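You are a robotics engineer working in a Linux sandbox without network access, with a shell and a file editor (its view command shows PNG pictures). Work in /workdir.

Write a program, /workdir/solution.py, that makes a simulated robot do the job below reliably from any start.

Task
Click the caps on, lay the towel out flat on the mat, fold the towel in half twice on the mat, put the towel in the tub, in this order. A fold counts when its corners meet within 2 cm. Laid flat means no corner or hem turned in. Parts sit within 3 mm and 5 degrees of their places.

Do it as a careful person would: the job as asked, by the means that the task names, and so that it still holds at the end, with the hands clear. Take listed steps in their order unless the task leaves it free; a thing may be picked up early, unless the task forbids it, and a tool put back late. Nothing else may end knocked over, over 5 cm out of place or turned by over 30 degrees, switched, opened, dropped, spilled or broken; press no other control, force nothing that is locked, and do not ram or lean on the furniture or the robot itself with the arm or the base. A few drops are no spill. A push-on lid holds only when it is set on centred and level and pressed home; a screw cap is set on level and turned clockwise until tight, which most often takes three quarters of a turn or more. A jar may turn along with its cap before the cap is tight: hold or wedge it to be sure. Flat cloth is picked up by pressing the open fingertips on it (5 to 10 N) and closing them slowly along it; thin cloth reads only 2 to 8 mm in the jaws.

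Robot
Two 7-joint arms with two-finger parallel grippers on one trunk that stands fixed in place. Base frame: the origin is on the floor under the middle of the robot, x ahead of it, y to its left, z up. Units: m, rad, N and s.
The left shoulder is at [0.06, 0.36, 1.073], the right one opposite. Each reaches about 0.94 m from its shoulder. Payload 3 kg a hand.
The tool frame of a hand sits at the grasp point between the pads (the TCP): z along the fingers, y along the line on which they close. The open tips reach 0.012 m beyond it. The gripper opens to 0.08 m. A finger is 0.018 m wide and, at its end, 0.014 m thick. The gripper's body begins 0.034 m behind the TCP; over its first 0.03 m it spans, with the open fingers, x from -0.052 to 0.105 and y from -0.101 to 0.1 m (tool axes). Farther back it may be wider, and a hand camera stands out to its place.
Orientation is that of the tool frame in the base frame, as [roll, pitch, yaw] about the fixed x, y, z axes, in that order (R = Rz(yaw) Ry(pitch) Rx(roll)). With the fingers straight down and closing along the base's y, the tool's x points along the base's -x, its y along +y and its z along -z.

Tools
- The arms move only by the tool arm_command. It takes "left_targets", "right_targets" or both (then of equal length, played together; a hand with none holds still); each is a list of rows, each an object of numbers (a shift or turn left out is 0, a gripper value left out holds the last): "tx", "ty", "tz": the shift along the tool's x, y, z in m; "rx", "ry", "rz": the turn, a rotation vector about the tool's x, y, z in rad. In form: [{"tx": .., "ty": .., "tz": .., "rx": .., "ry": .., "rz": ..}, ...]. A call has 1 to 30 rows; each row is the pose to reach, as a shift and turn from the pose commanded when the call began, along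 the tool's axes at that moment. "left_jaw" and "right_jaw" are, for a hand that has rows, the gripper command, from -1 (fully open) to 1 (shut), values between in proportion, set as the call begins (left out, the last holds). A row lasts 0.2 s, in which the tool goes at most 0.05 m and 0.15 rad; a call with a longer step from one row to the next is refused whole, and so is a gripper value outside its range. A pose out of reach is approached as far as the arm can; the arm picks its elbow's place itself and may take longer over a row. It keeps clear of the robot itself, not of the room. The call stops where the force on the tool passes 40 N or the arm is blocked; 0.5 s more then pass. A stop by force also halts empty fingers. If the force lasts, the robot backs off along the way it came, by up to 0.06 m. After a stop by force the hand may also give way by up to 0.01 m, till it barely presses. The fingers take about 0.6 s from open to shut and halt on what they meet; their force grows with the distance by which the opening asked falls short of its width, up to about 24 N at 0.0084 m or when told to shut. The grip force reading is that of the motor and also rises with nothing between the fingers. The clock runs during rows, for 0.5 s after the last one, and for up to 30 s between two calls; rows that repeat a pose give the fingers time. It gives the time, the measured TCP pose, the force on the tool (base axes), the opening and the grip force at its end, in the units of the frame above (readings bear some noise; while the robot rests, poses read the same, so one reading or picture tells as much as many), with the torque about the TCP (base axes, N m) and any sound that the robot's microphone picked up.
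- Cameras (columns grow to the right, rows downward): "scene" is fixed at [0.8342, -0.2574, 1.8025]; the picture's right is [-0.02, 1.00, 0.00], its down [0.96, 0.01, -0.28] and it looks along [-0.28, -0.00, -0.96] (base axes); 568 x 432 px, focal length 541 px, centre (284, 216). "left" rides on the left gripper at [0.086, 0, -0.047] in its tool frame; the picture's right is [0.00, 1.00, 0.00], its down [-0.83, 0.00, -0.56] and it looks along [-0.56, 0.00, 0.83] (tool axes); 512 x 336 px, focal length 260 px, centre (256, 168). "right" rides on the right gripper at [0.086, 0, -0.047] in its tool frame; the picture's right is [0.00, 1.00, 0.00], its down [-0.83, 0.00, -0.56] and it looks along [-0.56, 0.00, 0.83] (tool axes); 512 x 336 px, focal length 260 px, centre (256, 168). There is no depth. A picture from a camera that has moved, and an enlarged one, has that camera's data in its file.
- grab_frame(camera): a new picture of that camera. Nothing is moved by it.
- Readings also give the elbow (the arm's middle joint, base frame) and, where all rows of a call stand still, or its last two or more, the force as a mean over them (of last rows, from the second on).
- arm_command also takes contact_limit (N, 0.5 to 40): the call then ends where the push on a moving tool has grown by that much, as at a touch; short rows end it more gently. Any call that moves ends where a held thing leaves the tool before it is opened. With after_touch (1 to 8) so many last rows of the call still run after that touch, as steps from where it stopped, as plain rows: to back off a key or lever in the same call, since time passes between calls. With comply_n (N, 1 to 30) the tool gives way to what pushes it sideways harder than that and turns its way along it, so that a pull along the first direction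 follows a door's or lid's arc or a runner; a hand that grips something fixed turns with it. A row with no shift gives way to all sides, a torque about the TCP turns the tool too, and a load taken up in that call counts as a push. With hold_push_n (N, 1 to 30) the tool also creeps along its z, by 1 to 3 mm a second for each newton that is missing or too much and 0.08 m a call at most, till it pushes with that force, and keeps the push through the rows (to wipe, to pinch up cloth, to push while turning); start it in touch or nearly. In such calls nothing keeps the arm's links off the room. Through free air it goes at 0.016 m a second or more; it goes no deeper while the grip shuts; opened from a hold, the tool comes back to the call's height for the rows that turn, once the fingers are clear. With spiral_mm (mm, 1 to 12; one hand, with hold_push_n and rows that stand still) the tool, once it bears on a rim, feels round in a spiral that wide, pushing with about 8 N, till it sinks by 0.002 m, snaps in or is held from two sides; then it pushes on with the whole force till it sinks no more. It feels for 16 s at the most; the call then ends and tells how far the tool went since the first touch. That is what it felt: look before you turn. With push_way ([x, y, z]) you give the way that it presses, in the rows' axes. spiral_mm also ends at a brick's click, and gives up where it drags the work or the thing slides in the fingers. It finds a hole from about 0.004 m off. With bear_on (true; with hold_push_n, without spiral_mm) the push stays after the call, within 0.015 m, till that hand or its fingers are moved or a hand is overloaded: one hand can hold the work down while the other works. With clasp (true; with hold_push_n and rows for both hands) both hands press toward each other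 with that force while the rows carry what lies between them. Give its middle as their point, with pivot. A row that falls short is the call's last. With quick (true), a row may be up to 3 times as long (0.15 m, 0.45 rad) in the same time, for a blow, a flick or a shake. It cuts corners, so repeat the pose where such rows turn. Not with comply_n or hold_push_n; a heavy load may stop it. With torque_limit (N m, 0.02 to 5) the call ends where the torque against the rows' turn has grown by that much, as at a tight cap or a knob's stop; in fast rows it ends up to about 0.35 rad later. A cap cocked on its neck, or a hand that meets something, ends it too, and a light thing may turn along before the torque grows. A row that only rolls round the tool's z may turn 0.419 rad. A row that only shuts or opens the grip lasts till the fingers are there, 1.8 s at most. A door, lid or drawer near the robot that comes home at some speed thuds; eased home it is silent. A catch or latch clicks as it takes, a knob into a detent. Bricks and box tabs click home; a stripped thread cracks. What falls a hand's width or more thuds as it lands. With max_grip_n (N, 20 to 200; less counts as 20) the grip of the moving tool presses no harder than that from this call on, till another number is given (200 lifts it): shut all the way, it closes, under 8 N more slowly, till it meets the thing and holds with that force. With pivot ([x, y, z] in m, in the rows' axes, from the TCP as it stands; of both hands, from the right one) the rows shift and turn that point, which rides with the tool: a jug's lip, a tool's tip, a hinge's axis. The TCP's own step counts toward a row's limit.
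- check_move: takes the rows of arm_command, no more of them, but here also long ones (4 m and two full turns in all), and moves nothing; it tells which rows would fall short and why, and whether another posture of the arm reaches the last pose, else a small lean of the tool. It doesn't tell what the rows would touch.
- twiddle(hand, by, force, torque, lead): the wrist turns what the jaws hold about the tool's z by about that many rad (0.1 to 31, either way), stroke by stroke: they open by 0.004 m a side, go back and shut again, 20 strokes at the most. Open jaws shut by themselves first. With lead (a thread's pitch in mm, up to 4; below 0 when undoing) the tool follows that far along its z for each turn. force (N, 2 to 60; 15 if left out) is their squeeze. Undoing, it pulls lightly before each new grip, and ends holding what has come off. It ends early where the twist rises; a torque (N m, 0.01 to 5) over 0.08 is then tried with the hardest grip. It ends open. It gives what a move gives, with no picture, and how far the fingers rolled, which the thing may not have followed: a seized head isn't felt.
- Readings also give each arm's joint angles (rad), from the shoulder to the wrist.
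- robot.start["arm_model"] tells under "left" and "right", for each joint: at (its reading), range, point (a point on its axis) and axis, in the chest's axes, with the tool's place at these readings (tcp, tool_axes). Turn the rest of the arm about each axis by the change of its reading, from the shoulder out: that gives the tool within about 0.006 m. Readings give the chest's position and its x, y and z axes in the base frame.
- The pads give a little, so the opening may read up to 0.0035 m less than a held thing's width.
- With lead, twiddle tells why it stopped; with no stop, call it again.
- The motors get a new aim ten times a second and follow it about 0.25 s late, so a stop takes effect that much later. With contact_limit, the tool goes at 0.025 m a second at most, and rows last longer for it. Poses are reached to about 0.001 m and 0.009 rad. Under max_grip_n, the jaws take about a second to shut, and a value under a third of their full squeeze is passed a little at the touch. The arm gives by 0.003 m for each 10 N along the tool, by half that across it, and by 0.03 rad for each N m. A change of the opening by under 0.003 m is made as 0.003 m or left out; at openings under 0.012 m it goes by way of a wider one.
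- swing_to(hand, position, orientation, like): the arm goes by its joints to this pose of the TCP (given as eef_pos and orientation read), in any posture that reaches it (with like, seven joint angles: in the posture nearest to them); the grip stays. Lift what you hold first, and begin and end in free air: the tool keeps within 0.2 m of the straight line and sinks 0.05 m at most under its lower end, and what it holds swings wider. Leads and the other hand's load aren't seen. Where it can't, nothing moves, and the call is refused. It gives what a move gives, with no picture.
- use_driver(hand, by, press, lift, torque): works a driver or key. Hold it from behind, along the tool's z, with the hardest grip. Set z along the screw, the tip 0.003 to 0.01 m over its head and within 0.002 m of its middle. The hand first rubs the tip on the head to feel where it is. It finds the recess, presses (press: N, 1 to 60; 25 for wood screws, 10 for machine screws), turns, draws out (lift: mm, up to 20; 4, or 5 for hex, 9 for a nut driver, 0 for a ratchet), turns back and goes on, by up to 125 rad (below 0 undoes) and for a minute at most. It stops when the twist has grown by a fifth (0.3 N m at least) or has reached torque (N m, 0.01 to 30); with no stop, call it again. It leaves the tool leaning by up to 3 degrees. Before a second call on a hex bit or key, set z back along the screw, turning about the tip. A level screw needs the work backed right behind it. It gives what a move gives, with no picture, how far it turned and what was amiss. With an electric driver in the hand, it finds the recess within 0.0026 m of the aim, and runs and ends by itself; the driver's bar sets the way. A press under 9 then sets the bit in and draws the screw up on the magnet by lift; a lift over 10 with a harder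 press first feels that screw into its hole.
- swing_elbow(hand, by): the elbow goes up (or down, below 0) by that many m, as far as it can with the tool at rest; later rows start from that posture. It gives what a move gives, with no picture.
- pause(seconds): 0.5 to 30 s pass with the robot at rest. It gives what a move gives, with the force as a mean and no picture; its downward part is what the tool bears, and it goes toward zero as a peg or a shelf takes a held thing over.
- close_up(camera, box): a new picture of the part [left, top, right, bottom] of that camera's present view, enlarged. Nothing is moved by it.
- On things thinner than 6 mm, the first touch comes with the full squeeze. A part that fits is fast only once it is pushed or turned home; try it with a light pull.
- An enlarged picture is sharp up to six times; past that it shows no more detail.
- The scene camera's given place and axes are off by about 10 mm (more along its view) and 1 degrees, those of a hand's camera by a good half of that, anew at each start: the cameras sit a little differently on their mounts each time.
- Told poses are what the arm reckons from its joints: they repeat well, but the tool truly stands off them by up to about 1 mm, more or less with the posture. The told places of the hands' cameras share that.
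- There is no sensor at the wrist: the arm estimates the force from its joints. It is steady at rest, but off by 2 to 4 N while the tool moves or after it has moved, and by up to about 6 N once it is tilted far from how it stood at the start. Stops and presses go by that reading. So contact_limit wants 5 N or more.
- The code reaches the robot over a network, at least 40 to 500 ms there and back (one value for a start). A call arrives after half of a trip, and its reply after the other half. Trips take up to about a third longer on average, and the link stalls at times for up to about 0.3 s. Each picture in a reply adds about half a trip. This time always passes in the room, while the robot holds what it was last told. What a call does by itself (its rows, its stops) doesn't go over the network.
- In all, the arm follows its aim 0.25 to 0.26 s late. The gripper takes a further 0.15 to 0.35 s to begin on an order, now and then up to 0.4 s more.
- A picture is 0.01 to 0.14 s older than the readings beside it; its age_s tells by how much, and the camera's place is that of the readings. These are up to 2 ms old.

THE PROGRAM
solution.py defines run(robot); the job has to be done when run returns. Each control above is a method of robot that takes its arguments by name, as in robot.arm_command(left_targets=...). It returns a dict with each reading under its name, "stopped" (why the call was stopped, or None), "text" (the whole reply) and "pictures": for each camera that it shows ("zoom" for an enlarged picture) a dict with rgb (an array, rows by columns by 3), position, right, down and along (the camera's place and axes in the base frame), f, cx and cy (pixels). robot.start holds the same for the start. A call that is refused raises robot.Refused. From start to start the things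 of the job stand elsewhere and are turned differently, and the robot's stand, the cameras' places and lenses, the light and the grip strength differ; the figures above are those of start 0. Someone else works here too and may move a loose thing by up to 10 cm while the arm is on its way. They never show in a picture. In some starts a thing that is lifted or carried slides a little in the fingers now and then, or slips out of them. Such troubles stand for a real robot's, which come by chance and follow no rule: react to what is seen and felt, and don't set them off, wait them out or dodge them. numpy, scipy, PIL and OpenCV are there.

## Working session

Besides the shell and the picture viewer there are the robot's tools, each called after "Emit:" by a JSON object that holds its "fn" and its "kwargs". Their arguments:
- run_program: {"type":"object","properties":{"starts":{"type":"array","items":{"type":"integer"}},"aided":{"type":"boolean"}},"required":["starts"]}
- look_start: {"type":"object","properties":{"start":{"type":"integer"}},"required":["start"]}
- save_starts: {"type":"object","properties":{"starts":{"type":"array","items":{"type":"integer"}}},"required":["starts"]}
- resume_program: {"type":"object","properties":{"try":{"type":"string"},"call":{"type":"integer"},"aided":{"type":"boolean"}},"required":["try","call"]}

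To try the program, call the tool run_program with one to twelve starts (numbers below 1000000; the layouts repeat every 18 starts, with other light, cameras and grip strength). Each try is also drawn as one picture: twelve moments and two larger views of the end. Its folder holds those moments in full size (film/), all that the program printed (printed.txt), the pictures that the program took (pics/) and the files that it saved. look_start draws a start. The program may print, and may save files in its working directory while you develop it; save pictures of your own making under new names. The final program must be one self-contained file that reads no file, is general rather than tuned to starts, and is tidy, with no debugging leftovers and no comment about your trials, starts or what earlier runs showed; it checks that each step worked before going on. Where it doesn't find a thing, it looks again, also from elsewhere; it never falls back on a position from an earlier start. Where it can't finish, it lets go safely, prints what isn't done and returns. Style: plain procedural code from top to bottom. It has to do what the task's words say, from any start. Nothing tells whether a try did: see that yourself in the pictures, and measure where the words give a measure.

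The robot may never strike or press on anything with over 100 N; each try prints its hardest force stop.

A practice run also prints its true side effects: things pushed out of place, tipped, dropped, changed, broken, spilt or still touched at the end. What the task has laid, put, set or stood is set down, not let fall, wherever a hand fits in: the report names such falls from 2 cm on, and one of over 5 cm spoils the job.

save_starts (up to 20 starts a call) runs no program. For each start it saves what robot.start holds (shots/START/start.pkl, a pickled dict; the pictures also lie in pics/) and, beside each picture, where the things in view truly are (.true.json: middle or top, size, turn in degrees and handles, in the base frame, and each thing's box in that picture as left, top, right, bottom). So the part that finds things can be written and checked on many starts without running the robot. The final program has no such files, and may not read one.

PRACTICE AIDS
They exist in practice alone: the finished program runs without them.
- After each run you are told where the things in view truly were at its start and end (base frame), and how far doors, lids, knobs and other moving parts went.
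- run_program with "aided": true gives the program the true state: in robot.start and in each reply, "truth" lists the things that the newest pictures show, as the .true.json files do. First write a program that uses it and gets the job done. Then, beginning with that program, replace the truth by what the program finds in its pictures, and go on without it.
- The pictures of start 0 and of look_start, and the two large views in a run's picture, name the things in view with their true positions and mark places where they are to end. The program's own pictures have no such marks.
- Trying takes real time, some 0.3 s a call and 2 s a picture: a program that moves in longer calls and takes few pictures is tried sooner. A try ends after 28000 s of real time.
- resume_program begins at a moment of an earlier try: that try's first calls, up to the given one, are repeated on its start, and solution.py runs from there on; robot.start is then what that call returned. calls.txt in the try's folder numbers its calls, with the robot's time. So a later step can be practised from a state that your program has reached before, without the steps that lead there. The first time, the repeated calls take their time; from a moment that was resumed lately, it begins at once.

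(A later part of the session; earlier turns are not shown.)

View /workdir/pics/m.png

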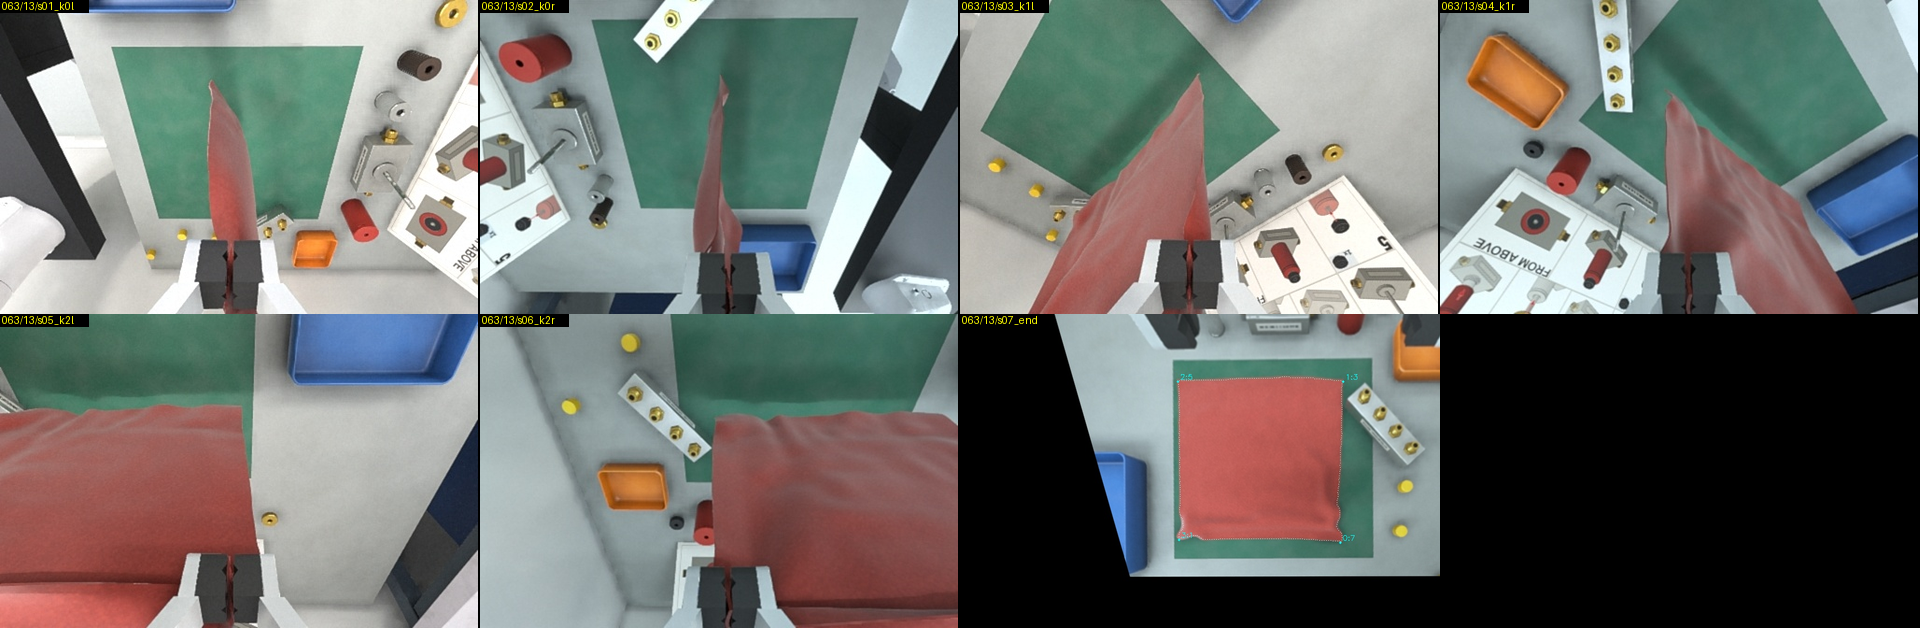

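```bash
cd /workdir && wc -l src/*.py dev/*.py && cat src/a_base.py
```

```text
   513 src/a_base.py
   265 src/b_caps.py
   556 src/c_cloth.py
   187 src/d_fold.py
   440 dev/a_base_geo.py
   373 dev/c_cloth_v1.py
   403 dev/c_cloth_v2.py
   461 dev/c_cloth_v3.py
   484 dev/c_cloth_v4.py
   554 dev/c_cloth_v5.py
   556 dev/c_cloth_v6.py
    11 dev/cache.py
   179 dev/d_fold_v1.py
   179 dev/d_fold_v2.py
   107 dev/dev.py
    52 dev/e0.py
    19 dev/e1.py
    11 dev/e2.py
    30 dev/e3.py
    37 dev/e4.py
    60 dev/e5.py
    33 dev/f1.py
    29 dev/f2.py
    11 dev/fl.py
    16 dev/grid.py
    12 dev/kin.py
     9 dev/lg.py
   138 dev/lib0.py
    12 dev/logp.py
    18 dev/mont.py
    17 dev/off.py
    20 dev/st.py
    18 dev/t1.py
    12 dev/t10.py
    17 dev/t11.py
    42 dev/t12.py
    14 dev/t13.py
    34 dev/t14.py
    10 dev/t15.py
     4 dev/t16.py
    13 dev/t17.py
    24 dev/t18.py
    12 dev/t19.py
    42 dev/t2.py
    18 dev/t20.py
    29 dev/t21.py
    11 dev/t22.py
    10 dev/t23.py
    12 dev/t3.py
    12 dev/t4.py
    12 dev/t5.py
     8 dev/t6.py
    41 dev/t7.py
     9 dev/t8.py
    11 dev/t9.py
    14 dev/t_kin.py
    22 dev/viz.py
    24 dev/w1.py
    33 dev/w2.py
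    39 dev/w3.py
    37 dev/x1.py
    26 dev/x2.py
    29 dev/x3.py
    17 dev/x4.py
    12 dev/x5.py
    33 dev/x6.py
    33 dev/x7.py
     5 dev/x8.py
     6 dev/y1.py
    56 dev/y2.py
    40 dev/y3.py
    40 dev/y4.py
    66 dev/z1.py
    32 dev/z2.py
    57 dev/z3.py
    61 dev/z4.py
     9 dev/z5.py
    17 dev/z6.py
    13 dev/z7.py
    23 dev/z8.py
    35 dev/z9.py
    73 dev/zc.py
     6 dev/zm.py
  7065 total
"""Click the port caps on, lay the towel flat on the mat, fold it twice and put it in the tub.

A hand's pose is [x, y, z, yaw, lean_x, lean_y]: the TCP, the turn about the vertical (0: closing
along y, camera on the robot's side) and how far the fingers lean toward +x and +y (rad).
"""
import itertools
from types import SimpleNamespace

import cv2
import numpy as np
from scipy.optimize import least_squares
from scipy.spatial.transform import Rotation

TABLE = 0.74
MAT_TOP = 0.741
MAT_SIDE = 0.36
TIP = 0.012                     # the fingertips reach this far beyond the TCP
SIDES = ("left", "right")
OTHER = {"left": "right", "right": "left"}
INWARD = {"left": -1, "right": 1}
CHEST = np.array([0.0, 0.0, 1.073])
SHOULDER = {side: CHEST + [0.06, -0.36 * INWARD[side], 0.0] for side in SIDES}
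FINGERS_DOWN = np.diag([-1.0, 1.0, -1.0])

# The bench around the mat's middle, as boxes (x from, x to, y from, y to, top).
BENCH = np.array([
    [-2.0, 2.0, -1.0, -0.395, 3.0],         # wall
    [-0.35, 1.0, 0.555, 1.5, 0.88],         # side counter
    [-0.15, 0.6, 0.585, 1.5, 0.96],         # things on the counter
    [0.05, 0.6, 0.61, 1.5, 1.22],           # press
    [0.33, 0.7, -0.21, 0.21, 1.01],         # leaflet
    [0.22, 0.27, -0.165, -0.115, 0.815],    # filter bell
    [0.22, 0.29, -0.09, 0.06, 0.78],        # filter base
    [0.245, 0.265, -0.025, -0.005, 0.867],  # its stem
    [0.22, 0.25, 0.085, 0.115, 0.79],       # new screen
    [0.235, 0.265, 0.145, 0.175, 0.79],     # burnt screen
    [0.26, 0.30, 0.20, 0.24, 0.751],        # screen retainer
    [0.135, 0.225, -0.33, -0.21, 0.77],     # scrap tray
])

W = SimpleNamespace()           # the robot, its last readings and what has been found so far


class Unfinished(Exception):
    """A step could not be done."""


# ---------------------------------------------------------------- geometry

def unit(v):
    v = np.asarray(v, float)
    return v / max(np.linalg.norm(v), 1e-9)


def heading(v):
    return float(np.arctan2(v[1], v[0]))


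def toward(angle):
    return np.array([np.cos(angle), np.sin(angle)])


def left_of(v):
    return np.array([-v[1], v[0]])


def wrap(angle, period=2 * np.pi):
    return (angle + period / 2) % period - period / 2


def pose_at(xy, z, yaw=0.0, lean=(0.0, 0.0)):
    return np.array([xy[0], xy[1], z, yaw, lean[0], lean[1]], float)


def raised(pose, by):
    return pose + [0, 0, by, 0, 0, 0]


def axes_of(pose):
    """The tool's axes at a pose, or at each of several."""
    pose = np.asarray(pose)
    lean = Rotation.from_rotvec(pose[..., [5, 4, 3]] * [1, -1, 0])
    return (lean * Rotation.from_rotvec(pose[..., 3:4] * [0, 0, 1])).as_matrix() @ FINGERS_DOWN


# ---------------------------------------------------------------- room for the arms

def arm_frames(side, joints):
    """For rows of joint angles: a point on each joint's axis, the axes, the TCP and the tool's axes."""
    model = W.robot.start["arm_model"][side]
    turn, shift = np.tile(np.eye(3), (len(joints), 1, 1)), np.tile(CHEST, (len(joints), 1))
    points, axes = [], []
    for angle, point, axis in zip((joints - model["at"]).T, model["point"], model["axis"]):
        points.append(turn @ point + shift)
        axes.append(turn @ axis)
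        cross = np.cross(np.eye(3), axis)
        angle = angle[:, None, None]
        turn = turn @ (np.eye(3) + np.sin(angle) * cross + (1 - np.cos(angle)) * (cross @ cross))
        shift = points[-1] - turn @ point
    return (np.stack(points, 1), np.stack(axes, 1), turn @ model["tcp"] + shift,
            turn @ np.transpose(model["tool_axes"]))


def posture(side, poses, tuck=0.0):
    """Joint angles for poses, with the elbow up and `tuck` m inward, and how far each falls short."""
    poses = np.atleast_2d(poses)
    wanted, limits = axes_of(poses), np.array(W.robot.start["arm_model"][side]["range"])
    out = poses[:, :2] - 0.207 * wanted[:, :2, 2] - SHOULDER[side][:2]
    bearing = np.arctan2(out[:, 1], out[:, 0])
    inward = INWARD[side] * np.c_[-np.sin(bearing), np.cos(bearing), 0 * bearing]
    joints = np.tile([8 * tuck, 0.4, -8 * tuck, 2.0, 0.0, 0.8, 0.0], (len(poses), 1))
    joints[:, 0] += INWARD[side] * bearing
    joints[:, 6] += INWARD[side] * (bearing - poses[:, 3])
    easy = np.diag([0, 0, 0.002, 0, 0.004, 0, 0])
    for _ in range(16):
        points, axes, tcp, tool = arm_frames(side, joints)
        miss = np.c_[poses[:, :3] - tcp, 0.15 * np.cross(tool, wanted, axis=1).sum(2)]
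        elbow = np.cross(axes, points[:, 3:4] - points) @ inward[..., None] * (np.arange(7) < 3)[:, None]
        slopes = np.concatenate([np.cross(axes, tcp[:, None] - points), 0.3 * axes, 0.06 * elbow,
                                 np.broadcast_to(easy, (len(poses), 7, 7))], 2)
        errors = np.c_[miss, 0.06 * (tuck - ((points[:, 3] - SHOULDER[side]) * inward).sum(1)), -joints @ easy]
        change = np.linalg.solve(slopes @ slopes.transpose(0, 2, 1) + 2e-5 * np.eye(7), slopes @ errors[..., None])[..., 0]
        joints = joints + change / np.maximum(1, abs(change).max(1, keepdims=True) / 0.4)
        joints = np.clip(joints, limits[:, 0] + [0.1, 0.1, 0.1, 0.55, 0.1, 0.1, 0.1], limits[:, 1] - 0.06)
    return joints, np.linalg.norm(miss, axis=1)


def followed(side, joints, start, end):
    """The postures that the arm passes on a straight way, and how far it falls short at the end."""
    limits = np.array(W.robot.start["arm_model"][side]["range"])
    steps = 2 + int(np.linalg.norm(end[:3] - start[:3]) / 0.02 + np.linalg.norm(end[3:] - start[3:]) / 0.1)
    poses, path = np.linspace(start, end, steps), []
    for position, wanted in zip(poses[:, :3], axes_of(poses)):
        for _ in range(3):
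            points, axes, tcp, tool = (part[0] for part in arm_frames(side, joints[None]))
            miss = np.r_[position - tcp, 0.5 * np.cross(tool, wanted, axis=0).sum(1)]
            free = (joints > limits[:, 0]) & (joints < limits[:, 1])
            slopes = np.c_[np.cross(axes, tcp - points), axes] * np.where(free, 1, 0.1)[:, None]
            change = slopes @ np.linalg.solve(slopes.T @ slopes + 1e-4 * np.eye(6), miss)
            joints = np.clip(joints + change * np.where(free, 1, 0.1), limits[:, 0], limits[:, 1])
        path.append(joints)
    return np.array(path), float(np.linalg.norm(miss * [1, 1, 1, 0.2, 0.2, 0.2]))


def hand_balls(gap):
    """Balls (x, y, z, radius) in tool axes that cover the hand; the last six are the fingers."""
    balls = [(x, y, z, 0.008) for x in (-0.018, 0.018) for y in np.linspace(-0.093, 0.093, 11)
             for z in (-0.042, -0.09)]
    balls += [(-0.044, y, z, 0.008) for y in (-0.01, 0.01) for z in (-0.046, -0.07)]
    balls += [(0.09, 0, -0.054, 0.02), (0.055, 0, -0.068, 0.012), (0, 0, -0.13, 0.048)]
    balls += [(0, way * (gap / 2 + out), z, 0.009) for way in (-1, 1)
              for out, z in ((0.006, 0.002), (0.008, -0.012), (0.016, -0.027))]
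    return np.array(balls)


def arm_balls(side, joints, gap):
    """For rows of joint angles, the centres and radii of balls that cover the links and the hand."""
    points, axes, tcp, tool = arm_frames(side, joints)
    elbow, wrist, forearm, along = points[:, 3], points[:, 5], INWARD[side] * axes[:, 4], tool[..., 2]
    across = -INWARD[side] * np.cross(along, tcp - wrist) / 0.088
    links = [(tcp - 0.207 * along, 0.05), (tcp - 0.257 * along, 0.048), (wrist, 0.06),
             (wrist + 0.075 * across, 0.055), (wrist - 0.12 * forearm + 0.07 * across, 0.04),
             (wrist - 0.24 * forearm, 0.065), (elbow + 0.065 * axes[:, 3], 0.065),
             (elbow - 0.065 * axes[:, 3], 0.065)]
    hand = hand_balls(gap)
    centres = np.concatenate([np.stack([centre for centre, _ in links], 1),
                              tcp[:, None] + hand[:, :3] @ tool.transpose(0, 2, 1)], 1)
    return centres, np.r_[[radius + 0.01 for _, radius in links], hand[:, 3]]


def box_gap(centres, radii, boxes):
    """For each set of balls, the least distance to boxes that stand up from the floor."""
    p = centres[..., None, :]
    d = np.stack([np.maximum(boxes[:, 0] - p[..., 0], p[..., 0] - boxes[:, 1]),
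                  np.maximum(boxes[:, 2] - p[..., 1], p[..., 1] - boxes[:, 3]),
                  p[..., 2] - boxes[:, 4]], -1)
    outside = np.linalg.norm(np.maximum(d, 0), axis=-1) + np.minimum(d.max(-1), 0)
    return (outside - radii[:, None]).min((-1, -2))


def clearance(side, joints, gap=0.0, things=None):
    """For rows of joint angles, the arm's least distance from the bench and the things on it."""
    centres, radii = arm_balls(side, joints, gap)
    gaps = [box_gap(centres - [*W.mat, 0], radii, BENCH), (centres[..., 2] - radii)[:, :-6].min(1) - TABLE + 0.004]
    for middle, yaw, boxes in W.things.values() if things is None else things:
        turn = Rotation.from_rotvec([0, 0, yaw]).as_matrix()
        gaps.append(box_gap((centres - [*middle, 0]) @ turn, radii, boxes))
    return np.min(gaps, 0)


def room(side, poses, gap=0.0, things=None, tuck=0.0):
    """The clearance at each pose; below zero also where the pose is out of reach."""
    joints, miss = posture(side, poses, tuck)
    return np.where(miss < 0.001, clearance(side, joints, gap, things), -0.01 - miss)


def room_between(joints):
    """The least distance between the two arms, for rows of joint angles ({side: rows})."""
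    (a, a_radii), (b, b_radii) = (arm_balls(side, np.atleast_2d(joints[side]), 0.05) for side in SIDES)
    return (np.linalg.norm(a[:, :, None] - b[:, None], axis=-1) - a_radii[:, None] - b_radii).min((1, 2))


def way_room(ways, starts):
    """The least room that the arms have on their ways ({side: poses}) from postures ({side: joints})."""
    paths, space = {side: joints_of(side) for side in SIDES}, 0.012
    for side, way in ways.items():
        path = [starts[side][None]]
        for start, end in zip(way, way[1:]):
            leg, miss = followed(side, path[-1][-1], start, end)
            path.append(leg[np.linspace(0, len(leg) - 1, 7, dtype=int)[1:]])
            space = min(space, 0.012 - 3 * max(miss - 0.002, 0))
        paths[side] = np.vstack(path)
        space = min(space, clearance(side, paths[side], 0.03).min())
    return min(space, room_between(paths).min())


def within_reach(side, pose):
    """The pose, leaned away from the shoulder or toward it as far as is needed to reach it."""
    distance = np.linalg.norm(pose[:3] - SHOULDER[side])
    if 0.37 < distance < 0.55:
        return pose
    out = unit(pose[:2] - SHOULDER[side][:2]) * (1.2 if distance > 0.5 else -0.5)
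    leaned = pose + np.outer(np.linspace(0, 1, 25), [0, 0, 0, 0, *out])
    return leaned[np.maximum(posture(side, leaned)[1], 0.0008).argmin()]


# ---------------------------------------------------------------- motion

def call(control, **arguments):
    reply = getattr(W.robot, control)(**arguments)
    W.now.update(reply)
    W.snaps += "snap" in reply.get("heard", "")
    return reply


def measured(side):
    axes = Rotation.from_euler("xyz", W.now[side + "_orientation"]).as_matrix()
    return np.array(W.now[side + "_eef_pos"]), axes


def joints_of(side):
    return np.array(W.now[side + "_joint angles"])


def pose_of(side):
    position, axes = measured(side)
    lean = unit(axes[:2, 2]) * np.arccos(np.clip(-axes[2, 2], -1, 1))
    upright = axes_of(pose_at((0, 0), 0, 0, lean)) @ FINGERS_DOWN
    yaw = heading(-(upright.T @ axes)[:, 0])
    guess = heading(position - SHOULDER[side]) - INWARD[side] * joints_of(side)[6]
    return np.array([*position, guess + wrap(yaw - guess), *lean])


def opening(side):
    return W.now[side + "_finger_gap"]


def jaw_value(gap):
    return float(np.clip(1 - gap / 0.04, -1, 1))


def row_to(origin, pose):
    position, axes = origin
    shift = axes.T @ (pose[:3] - position)
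    turn = Rotation.from_matrix(axes.T @ axes_of(pose)).as_rotvec()
    return dict(zip(("tx", "ty", "tz", "rx", "ry", "rz"), map(float, (*shift, *turn))))


def move(ways, step=0.045, gaps=None, rest=0, **options):
    """Take hands through their poses together ({side: poses}); returns why it stopped, if it did."""
    ways = {side: np.vstack([pose_of(side), poses]) for side, poses in ways.items()}
    legs = np.diff(np.stack(list(ways.values())), axis=1)
    cost = np.maximum(np.linalg.norm(legs[..., :3], axis=-1) / step,
                      np.linalg.norm(legs[..., 3:], axis=-1) / 0.13).max(0) + 1e-6
    knots = np.r_[0, np.cumsum(cost)]
    times = np.linspace(0, knots[-1], int(np.ceil(knots[-1])) + 1)[1:]
    times = np.r_[times, [knots[-1]] * rest]
    paths = {side: np.stack([np.interp(times, knots, column) for column in way.T], 1)
             for side, way in ways.items()}
    origins = {side: measured(side) for side in ways}
    options.update({side + "_jaw": jaw_value(gap) for side, gap in (gaps or {}).items()})
    for first in range(0, len(times), 30):
        part = {side: path[first:first + 30] for side, path in paths.items()}
        rows = {side + "_targets": [row_to(origins[side], pose) for pose in part[side]] for side in ways}
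        stopped = call("arm_command", **rows, **options)["stopped"]
        if stopped:
            return stopped
        origins = {side: (part[side][-1, :3], axes_of(part[side][-1])) for side in ways}
    return None


def stand(sides, rows=1, gap=None, **options):
    """Keep hands where they are for some rows, with a new opening if one is given."""
    for side in sides:
        options[side + "_targets"] = [{"tz": 0.0}] * rows
        if gap is not None:
            options[side + "_jaw"] = jaw_value(gap)
    return call("arm_command", **options)


def swing(side, pose, joints):
    """Take a hand to a pose by its joints, so that the arm ends in a known posture."""
    angles = Rotation.from_matrix(axes_of(pose)).as_euler("xyz")
    try:
        call("swing_to", hand=side, position=pose[:3].tolist(), orientation=angles.tolist(), like=joints.tolist())
    except W.robot.Refused as e:
        say('REFUSED', e)
        move({side: pose})


def travel(side, goal, gap=None, height=0.90, tuck=0.0, above=0.0):
    """Take a hand to a pose, or to a point `above` it, by a way that is clear of the room and the other arm."""
    here, hover, ways = pose_of(side), raised(goal, above), []
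    arrived = followed(side, posture(side, goal, tuck)[0][0], goal, hover)[0][-1]
    for lift, inset in ((0, 0), (0, 0.05), (0.03, 0.05), (0.03, 0.1), (0.08, 0.1), (0.15, 0.15)):
        ends, legs, short = [], [], 0.0
        for pose, joints in ((here, joints_of(side)), (hover, arrived)):
            end = pose.copy()
            if end[2] < height + lift + 0.03 * bool(inset):
                end[:3] = *(end[:2] + inset * unit(W.mat + [-0.05, 0] - end[:2])), max(end[2], height + lift)
                end = within_reach(side, end)
            leg, miss = followed(side, joints, pose, end)
            ends, legs, short = ends + [end], legs + [leg], max(short, miss - 0.002)
        path = np.vstack([legs[0][1:], np.linspace(legs[0][-1], legs[1][-1], 16), legs[1][:0:-1]])
        crossing = slice(len(legs[0]), len(legs[0]) + 14)
        space = min(clearance(side, path[crossing], 0.06).min(), clearance(side, path).min() + 0.012, 0.012,
                    room_between({side: path, OTHER[side]: joints_of(OTHER[side])}).min() + 0.02) - 3 * short
        ways.append((space, ends, legs[1][-1]))
        if space == 0.012:
            break
    space, ends, joints = max(ways, key=lambda way: way[0])
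    if space < 0.008: say('tight way', space)
    if np.linalg.norm(ends[0] - here) > 0.005:
        move({side: ends[0]})
    swing(side, ends[1], joints)
    if gap is not None or np.linalg.norm(ends[1] - hover) > 0.001:
        move({side: hover}, gaps=None if gap is None else {side: gap})


def parking(side):
    """A pose from which the arm hides nothing on the mat and leaves the other arm its room."""
    if side == "left":
        return pose_at((0.38, W.mat[1] + 0.56), 1.08, -np.pi / 2)
    return pose_at((0.44, min(W.mat[1] - 0.22, -0.37)), 1.02)


def holds_cloth(side):
    return 0.0011 < opening(side) < 0.013


def park(*sides):
    """Take hands out of the way, unless they hold the towel."""
    for side in sides:
        if not holds_cloth(side) and np.linalg.norm(pose_of(side)[:3] - parking(side)[:3]) > 0.01:
            travel(side, parking(side))


# ---------------------------------------------------------------- cameras

def colour_cast(rgb):
    """The tint that a camera gives to the grey things which fill most of its view."""
    pixels = cv2.blur(rgb.astype(np.float32), (5, 5))[::4, ::4].reshape(-1, 3)
    pixels = pixels[(pixels.min(1) > 50) & (pixels.max(1) < 245)]
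    tints, cast = pixels / pixels.mean(1, keepdims=True), np.ones(3, np.float32)
    for spread in (0.16, 0.08, 0.04):
        grey = abs(tints - cast).max(1) < spread
        if grey.sum() > 100:
            cast = np.median(tints[grey], 0)
    return cast


def corrected(picture, camera, error=None):
    """A picture with its camera's true place, from the error of the mount (turn, shift)."""
    error = W.error[camera] if error is None else error
    axes = np.stack([picture["right"], picture["down"], picture["along"]], 1)
    return SimpleNamespace(rgb=picture["rgb"], told=picture, camera=camera, f=picture["f"],
                           centre=np.array([picture["cx"], picture["cy"]]) - 0.5,
                           eye=picture["position"] + axes @ error[3:],
                           axes=axes @ cv2.Rodrigues(np.array(error[:3], float))[0])


def look(camera):
    return corrected(call("grab_frame", camera=camera)["pictures"][camera], camera)


def expected_view(side, position, axes):
    """The camera of a hand whose tool is at this position, with these axes."""
    start = W.robot.start
    view = corrected(start["pictures"][side], side)
    turn = axes @ Rotation.from_euler("xyz", start[side + "_orientation"]).as_matrix().T
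    view.eye, view.axes = position + turn @ (view.eye - start[side + "_eef_pos"]), turn @ view.axes
    return view


def close_look(camera, points, margin):
    """An enlarged picture of the part of a hand camera's view that holds the points."""
    view = expected_view(camera, *measured(camera))
    pixels, size = project(view, points), np.array(view.rgb.shape[1::-1])
    low = np.clip(pixels.min(0) - margin, 0, size - 40)
    high = np.clip(pixels.max(0) + margin, low + 40, size)
    reply = call("close_up", camera=camera, box=[int(v) for v in (*low, *high)])
    return corrected(reply["pictures"]["zoom"], camera)


def project(view, points):
    local = (np.asarray(points, float) - view.eye) @ view.axes
    return view.centre + view.f * local[..., :2] / np.maximum(local[..., 2:], 1e-3)


def on_plane(view, pixels, z):
    flat = (np.asarray(pixels, float) - view.centre) / view.f
    rays = np.concatenate([flat, np.ones_like(flat[..., :1])], -1) @ view.axes.T
    return view.eye[:2] + rays[..., :2] * (z - view.eye[2]) / np.minimum(rays[..., 2:], -1e-3)


def from_above(view, image, corner, size, z, cell):
    """An image of the view laid onto the plane at z: rows run along x, columns along y."""
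    x, y = np.meshgrid(*(corner[i] + np.arange(0, size[i], cell) for i in (0, 1)), indexing="ij")
    pixels = project(view, np.stack([x, y, np.full_like(x, z)], -1)).astype(np.float32)
    return cv2.remap(image, pixels[..., 0], pixels[..., 1], cv2.INTER_LINEAR)


def channels(view):
    smooth = cv2.GaussianBlur(view.rgb.astype(np.float32), (0, 0), 0.7) / W.cast[view.camera]
    return smooth[..., 0], smooth[..., 1], smooth[..., 2]


def contours_of(mask, least=0):
    found = cv2.findContours(mask.astype(np.uint8), cv2.RETR_EXTERNAL, cv2.CHAIN_APPROX_NONE)[0]
    return sorted((c[:, 0] for c in found if cv2.contourArea(c) > least), key=cv2.contourArea, reverse=True)


def looking(side, target, yaw, distance, slant):
    """The pose from which the hand's camera sees a point, looking `slant` off the vertical."""
    pose = pose_at(target, 0, yaw, (slant - 0.597) * toward(yaw))
    sight = np.r_[np.sin(slant) * toward(yaw), -np.cos(slant)]
    pose[:3] = np.r_[target[:2], TABLE] - distance * sight - axes_of(pose) @ [0.086, 0, -0.047]
    return within_reach(side, pose)


# ---------------------------------------------------------------- the mat, and the cameras' true places

def greenness(view):
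    r, g, b = channels(view)
    return np.where(g > 0.93 * b, (g - r) / (g + r + 10), 0).astype(np.float32)


def rough_mat(views):
    """The middle of the square that holds the most green, or None."""
    corner, cell = np.array([0.1, -1.0]), 0.004
    green = np.max([from_above(view, greenness(view), corner, (1.0, 1.6), MAT_TOP, cell) > 0.16
                    for view in views], 0)
    cover = cv2.blur(green.astype(np.float32), (int(MAT_SIDE / cell),) * 2, borderType=cv2.BORDER_CONSTANT)
    if cover.max() < 0.4:
        return None
    return corner + cell * np.argwhere(cover > cover.max() - 0.01).mean(0)


def mat_edge(view):
    """Pixels on the outline of the mat."""
    r, g, _ = channels(view)
    excess = (g - r) * cv2.dilate(np.uint8(greenness(view) > 0.16), np.ones((5, 5)))
    plateau = cv2.dilate(cv2.blur(excess, (3, 3)), np.ones((9, 9)))
    outline = contours_of(cv2.resize(excess - 0.5 * plateau, None, fx=2, fy=2) > 0)[0][::6] / 2 - 0.25
    inside = (outline > 2).all(1) & (outline < np.array(view.rgb.shape[1::-1]) - 3).all(1)
    return outline[inside]


def fit_cameras(views):
    """Fit the mat's place, the hand cameras' mounts and the blur of edges to the mat's outline."""
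    edges = [(SIDES.index(view.camera), view.told, mat_edge(view)) for view in views]

    def misfit(x):
        parts = [x[2:3] / 0.002, x[3:15] / np.tile([0.02] * 3 + [0.01] * 3, 2) * 0.3]
        for index, told, pixels in edges:
            view = corrected(told, SIDES[index], x[3 + 6 * index:9 + 6 * index])
            points = on_plane(view, pixels, MAT_TOP)
            local = (points - x[:2]) @ np.array([toward(x[2]), left_of(toward(x[2]))]).T
            distance = np.hypot(np.linalg.norm(points - view.eye[:2], axis=1), view.eye[2] - MAT_TOP)
            parts.append((abs(local).max(1) - MAT_SIDE / 2) * view.f / distance + 100 * x[15])
        return np.concatenate(parts)

    x = np.r_[W.mat, 0, W.error["left"], W.error["right"], 0.005]
    for scale in (10, 3, 1, 0.5):
        x = least_squares(misfit, x, loss="cauchy", f_scale=scale, x_scale=0.01, max_nfev=25).x
    W.mat, W.error["left"], W.error["right"] = x[:2], x[3:9], x[9:15]
    return np.mean(abs(misfit(x)) < 1)


def find_mat():
    views = [corrected(W.robot.start["pictures"][name], name) for name in W.error]
    W.mat = rough_mat(views)
    if W.mat is None:
        move({side: pose_at((0.42, SHOULDER[side][1] * 0.9), 1.12) for side in SIDES})
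        W.mat = rough_mat([look(name) for name in W.error])
    if W.mat is None:
        raise Unfinished("the mat was not found")
    sights = {"left": [((-0.05, 0.06), -1.5, 0.40), ((-0.08, 0.08), -0.8, 0.36), ((-0.13, 0.14), 0.3, 0.2)],
              "right": [((-0.05, -0.03), 0.0, 0.42), ((-0.10, 0.02), 1.2, 0.30), ((-0.12, -0.13), -1.2, 0.2)]}
    views = []
    for side in SIDES:
        park(OTHER[side])
        for offset, yaw, distance in sights[side]:
            travel(side, looking(side, W.mat + offset, yaw, distance, 0.5))
            views.append(look(side))
    if fit_cameras(views) < 0.5:
        raise Unfinished("the mat's outline does not fit the pictures")


def begin(robot):
    W.robot, W.now, W.things, W.snaps = robot, dict(robot.start), {}, 0
    W.error = {name: np.zeros(6) for name in ("scene", *SIDES)}
    W.cast = {name: colour_cast(robot.start["pictures"][name]["rgb"]) for name in W.error}
```

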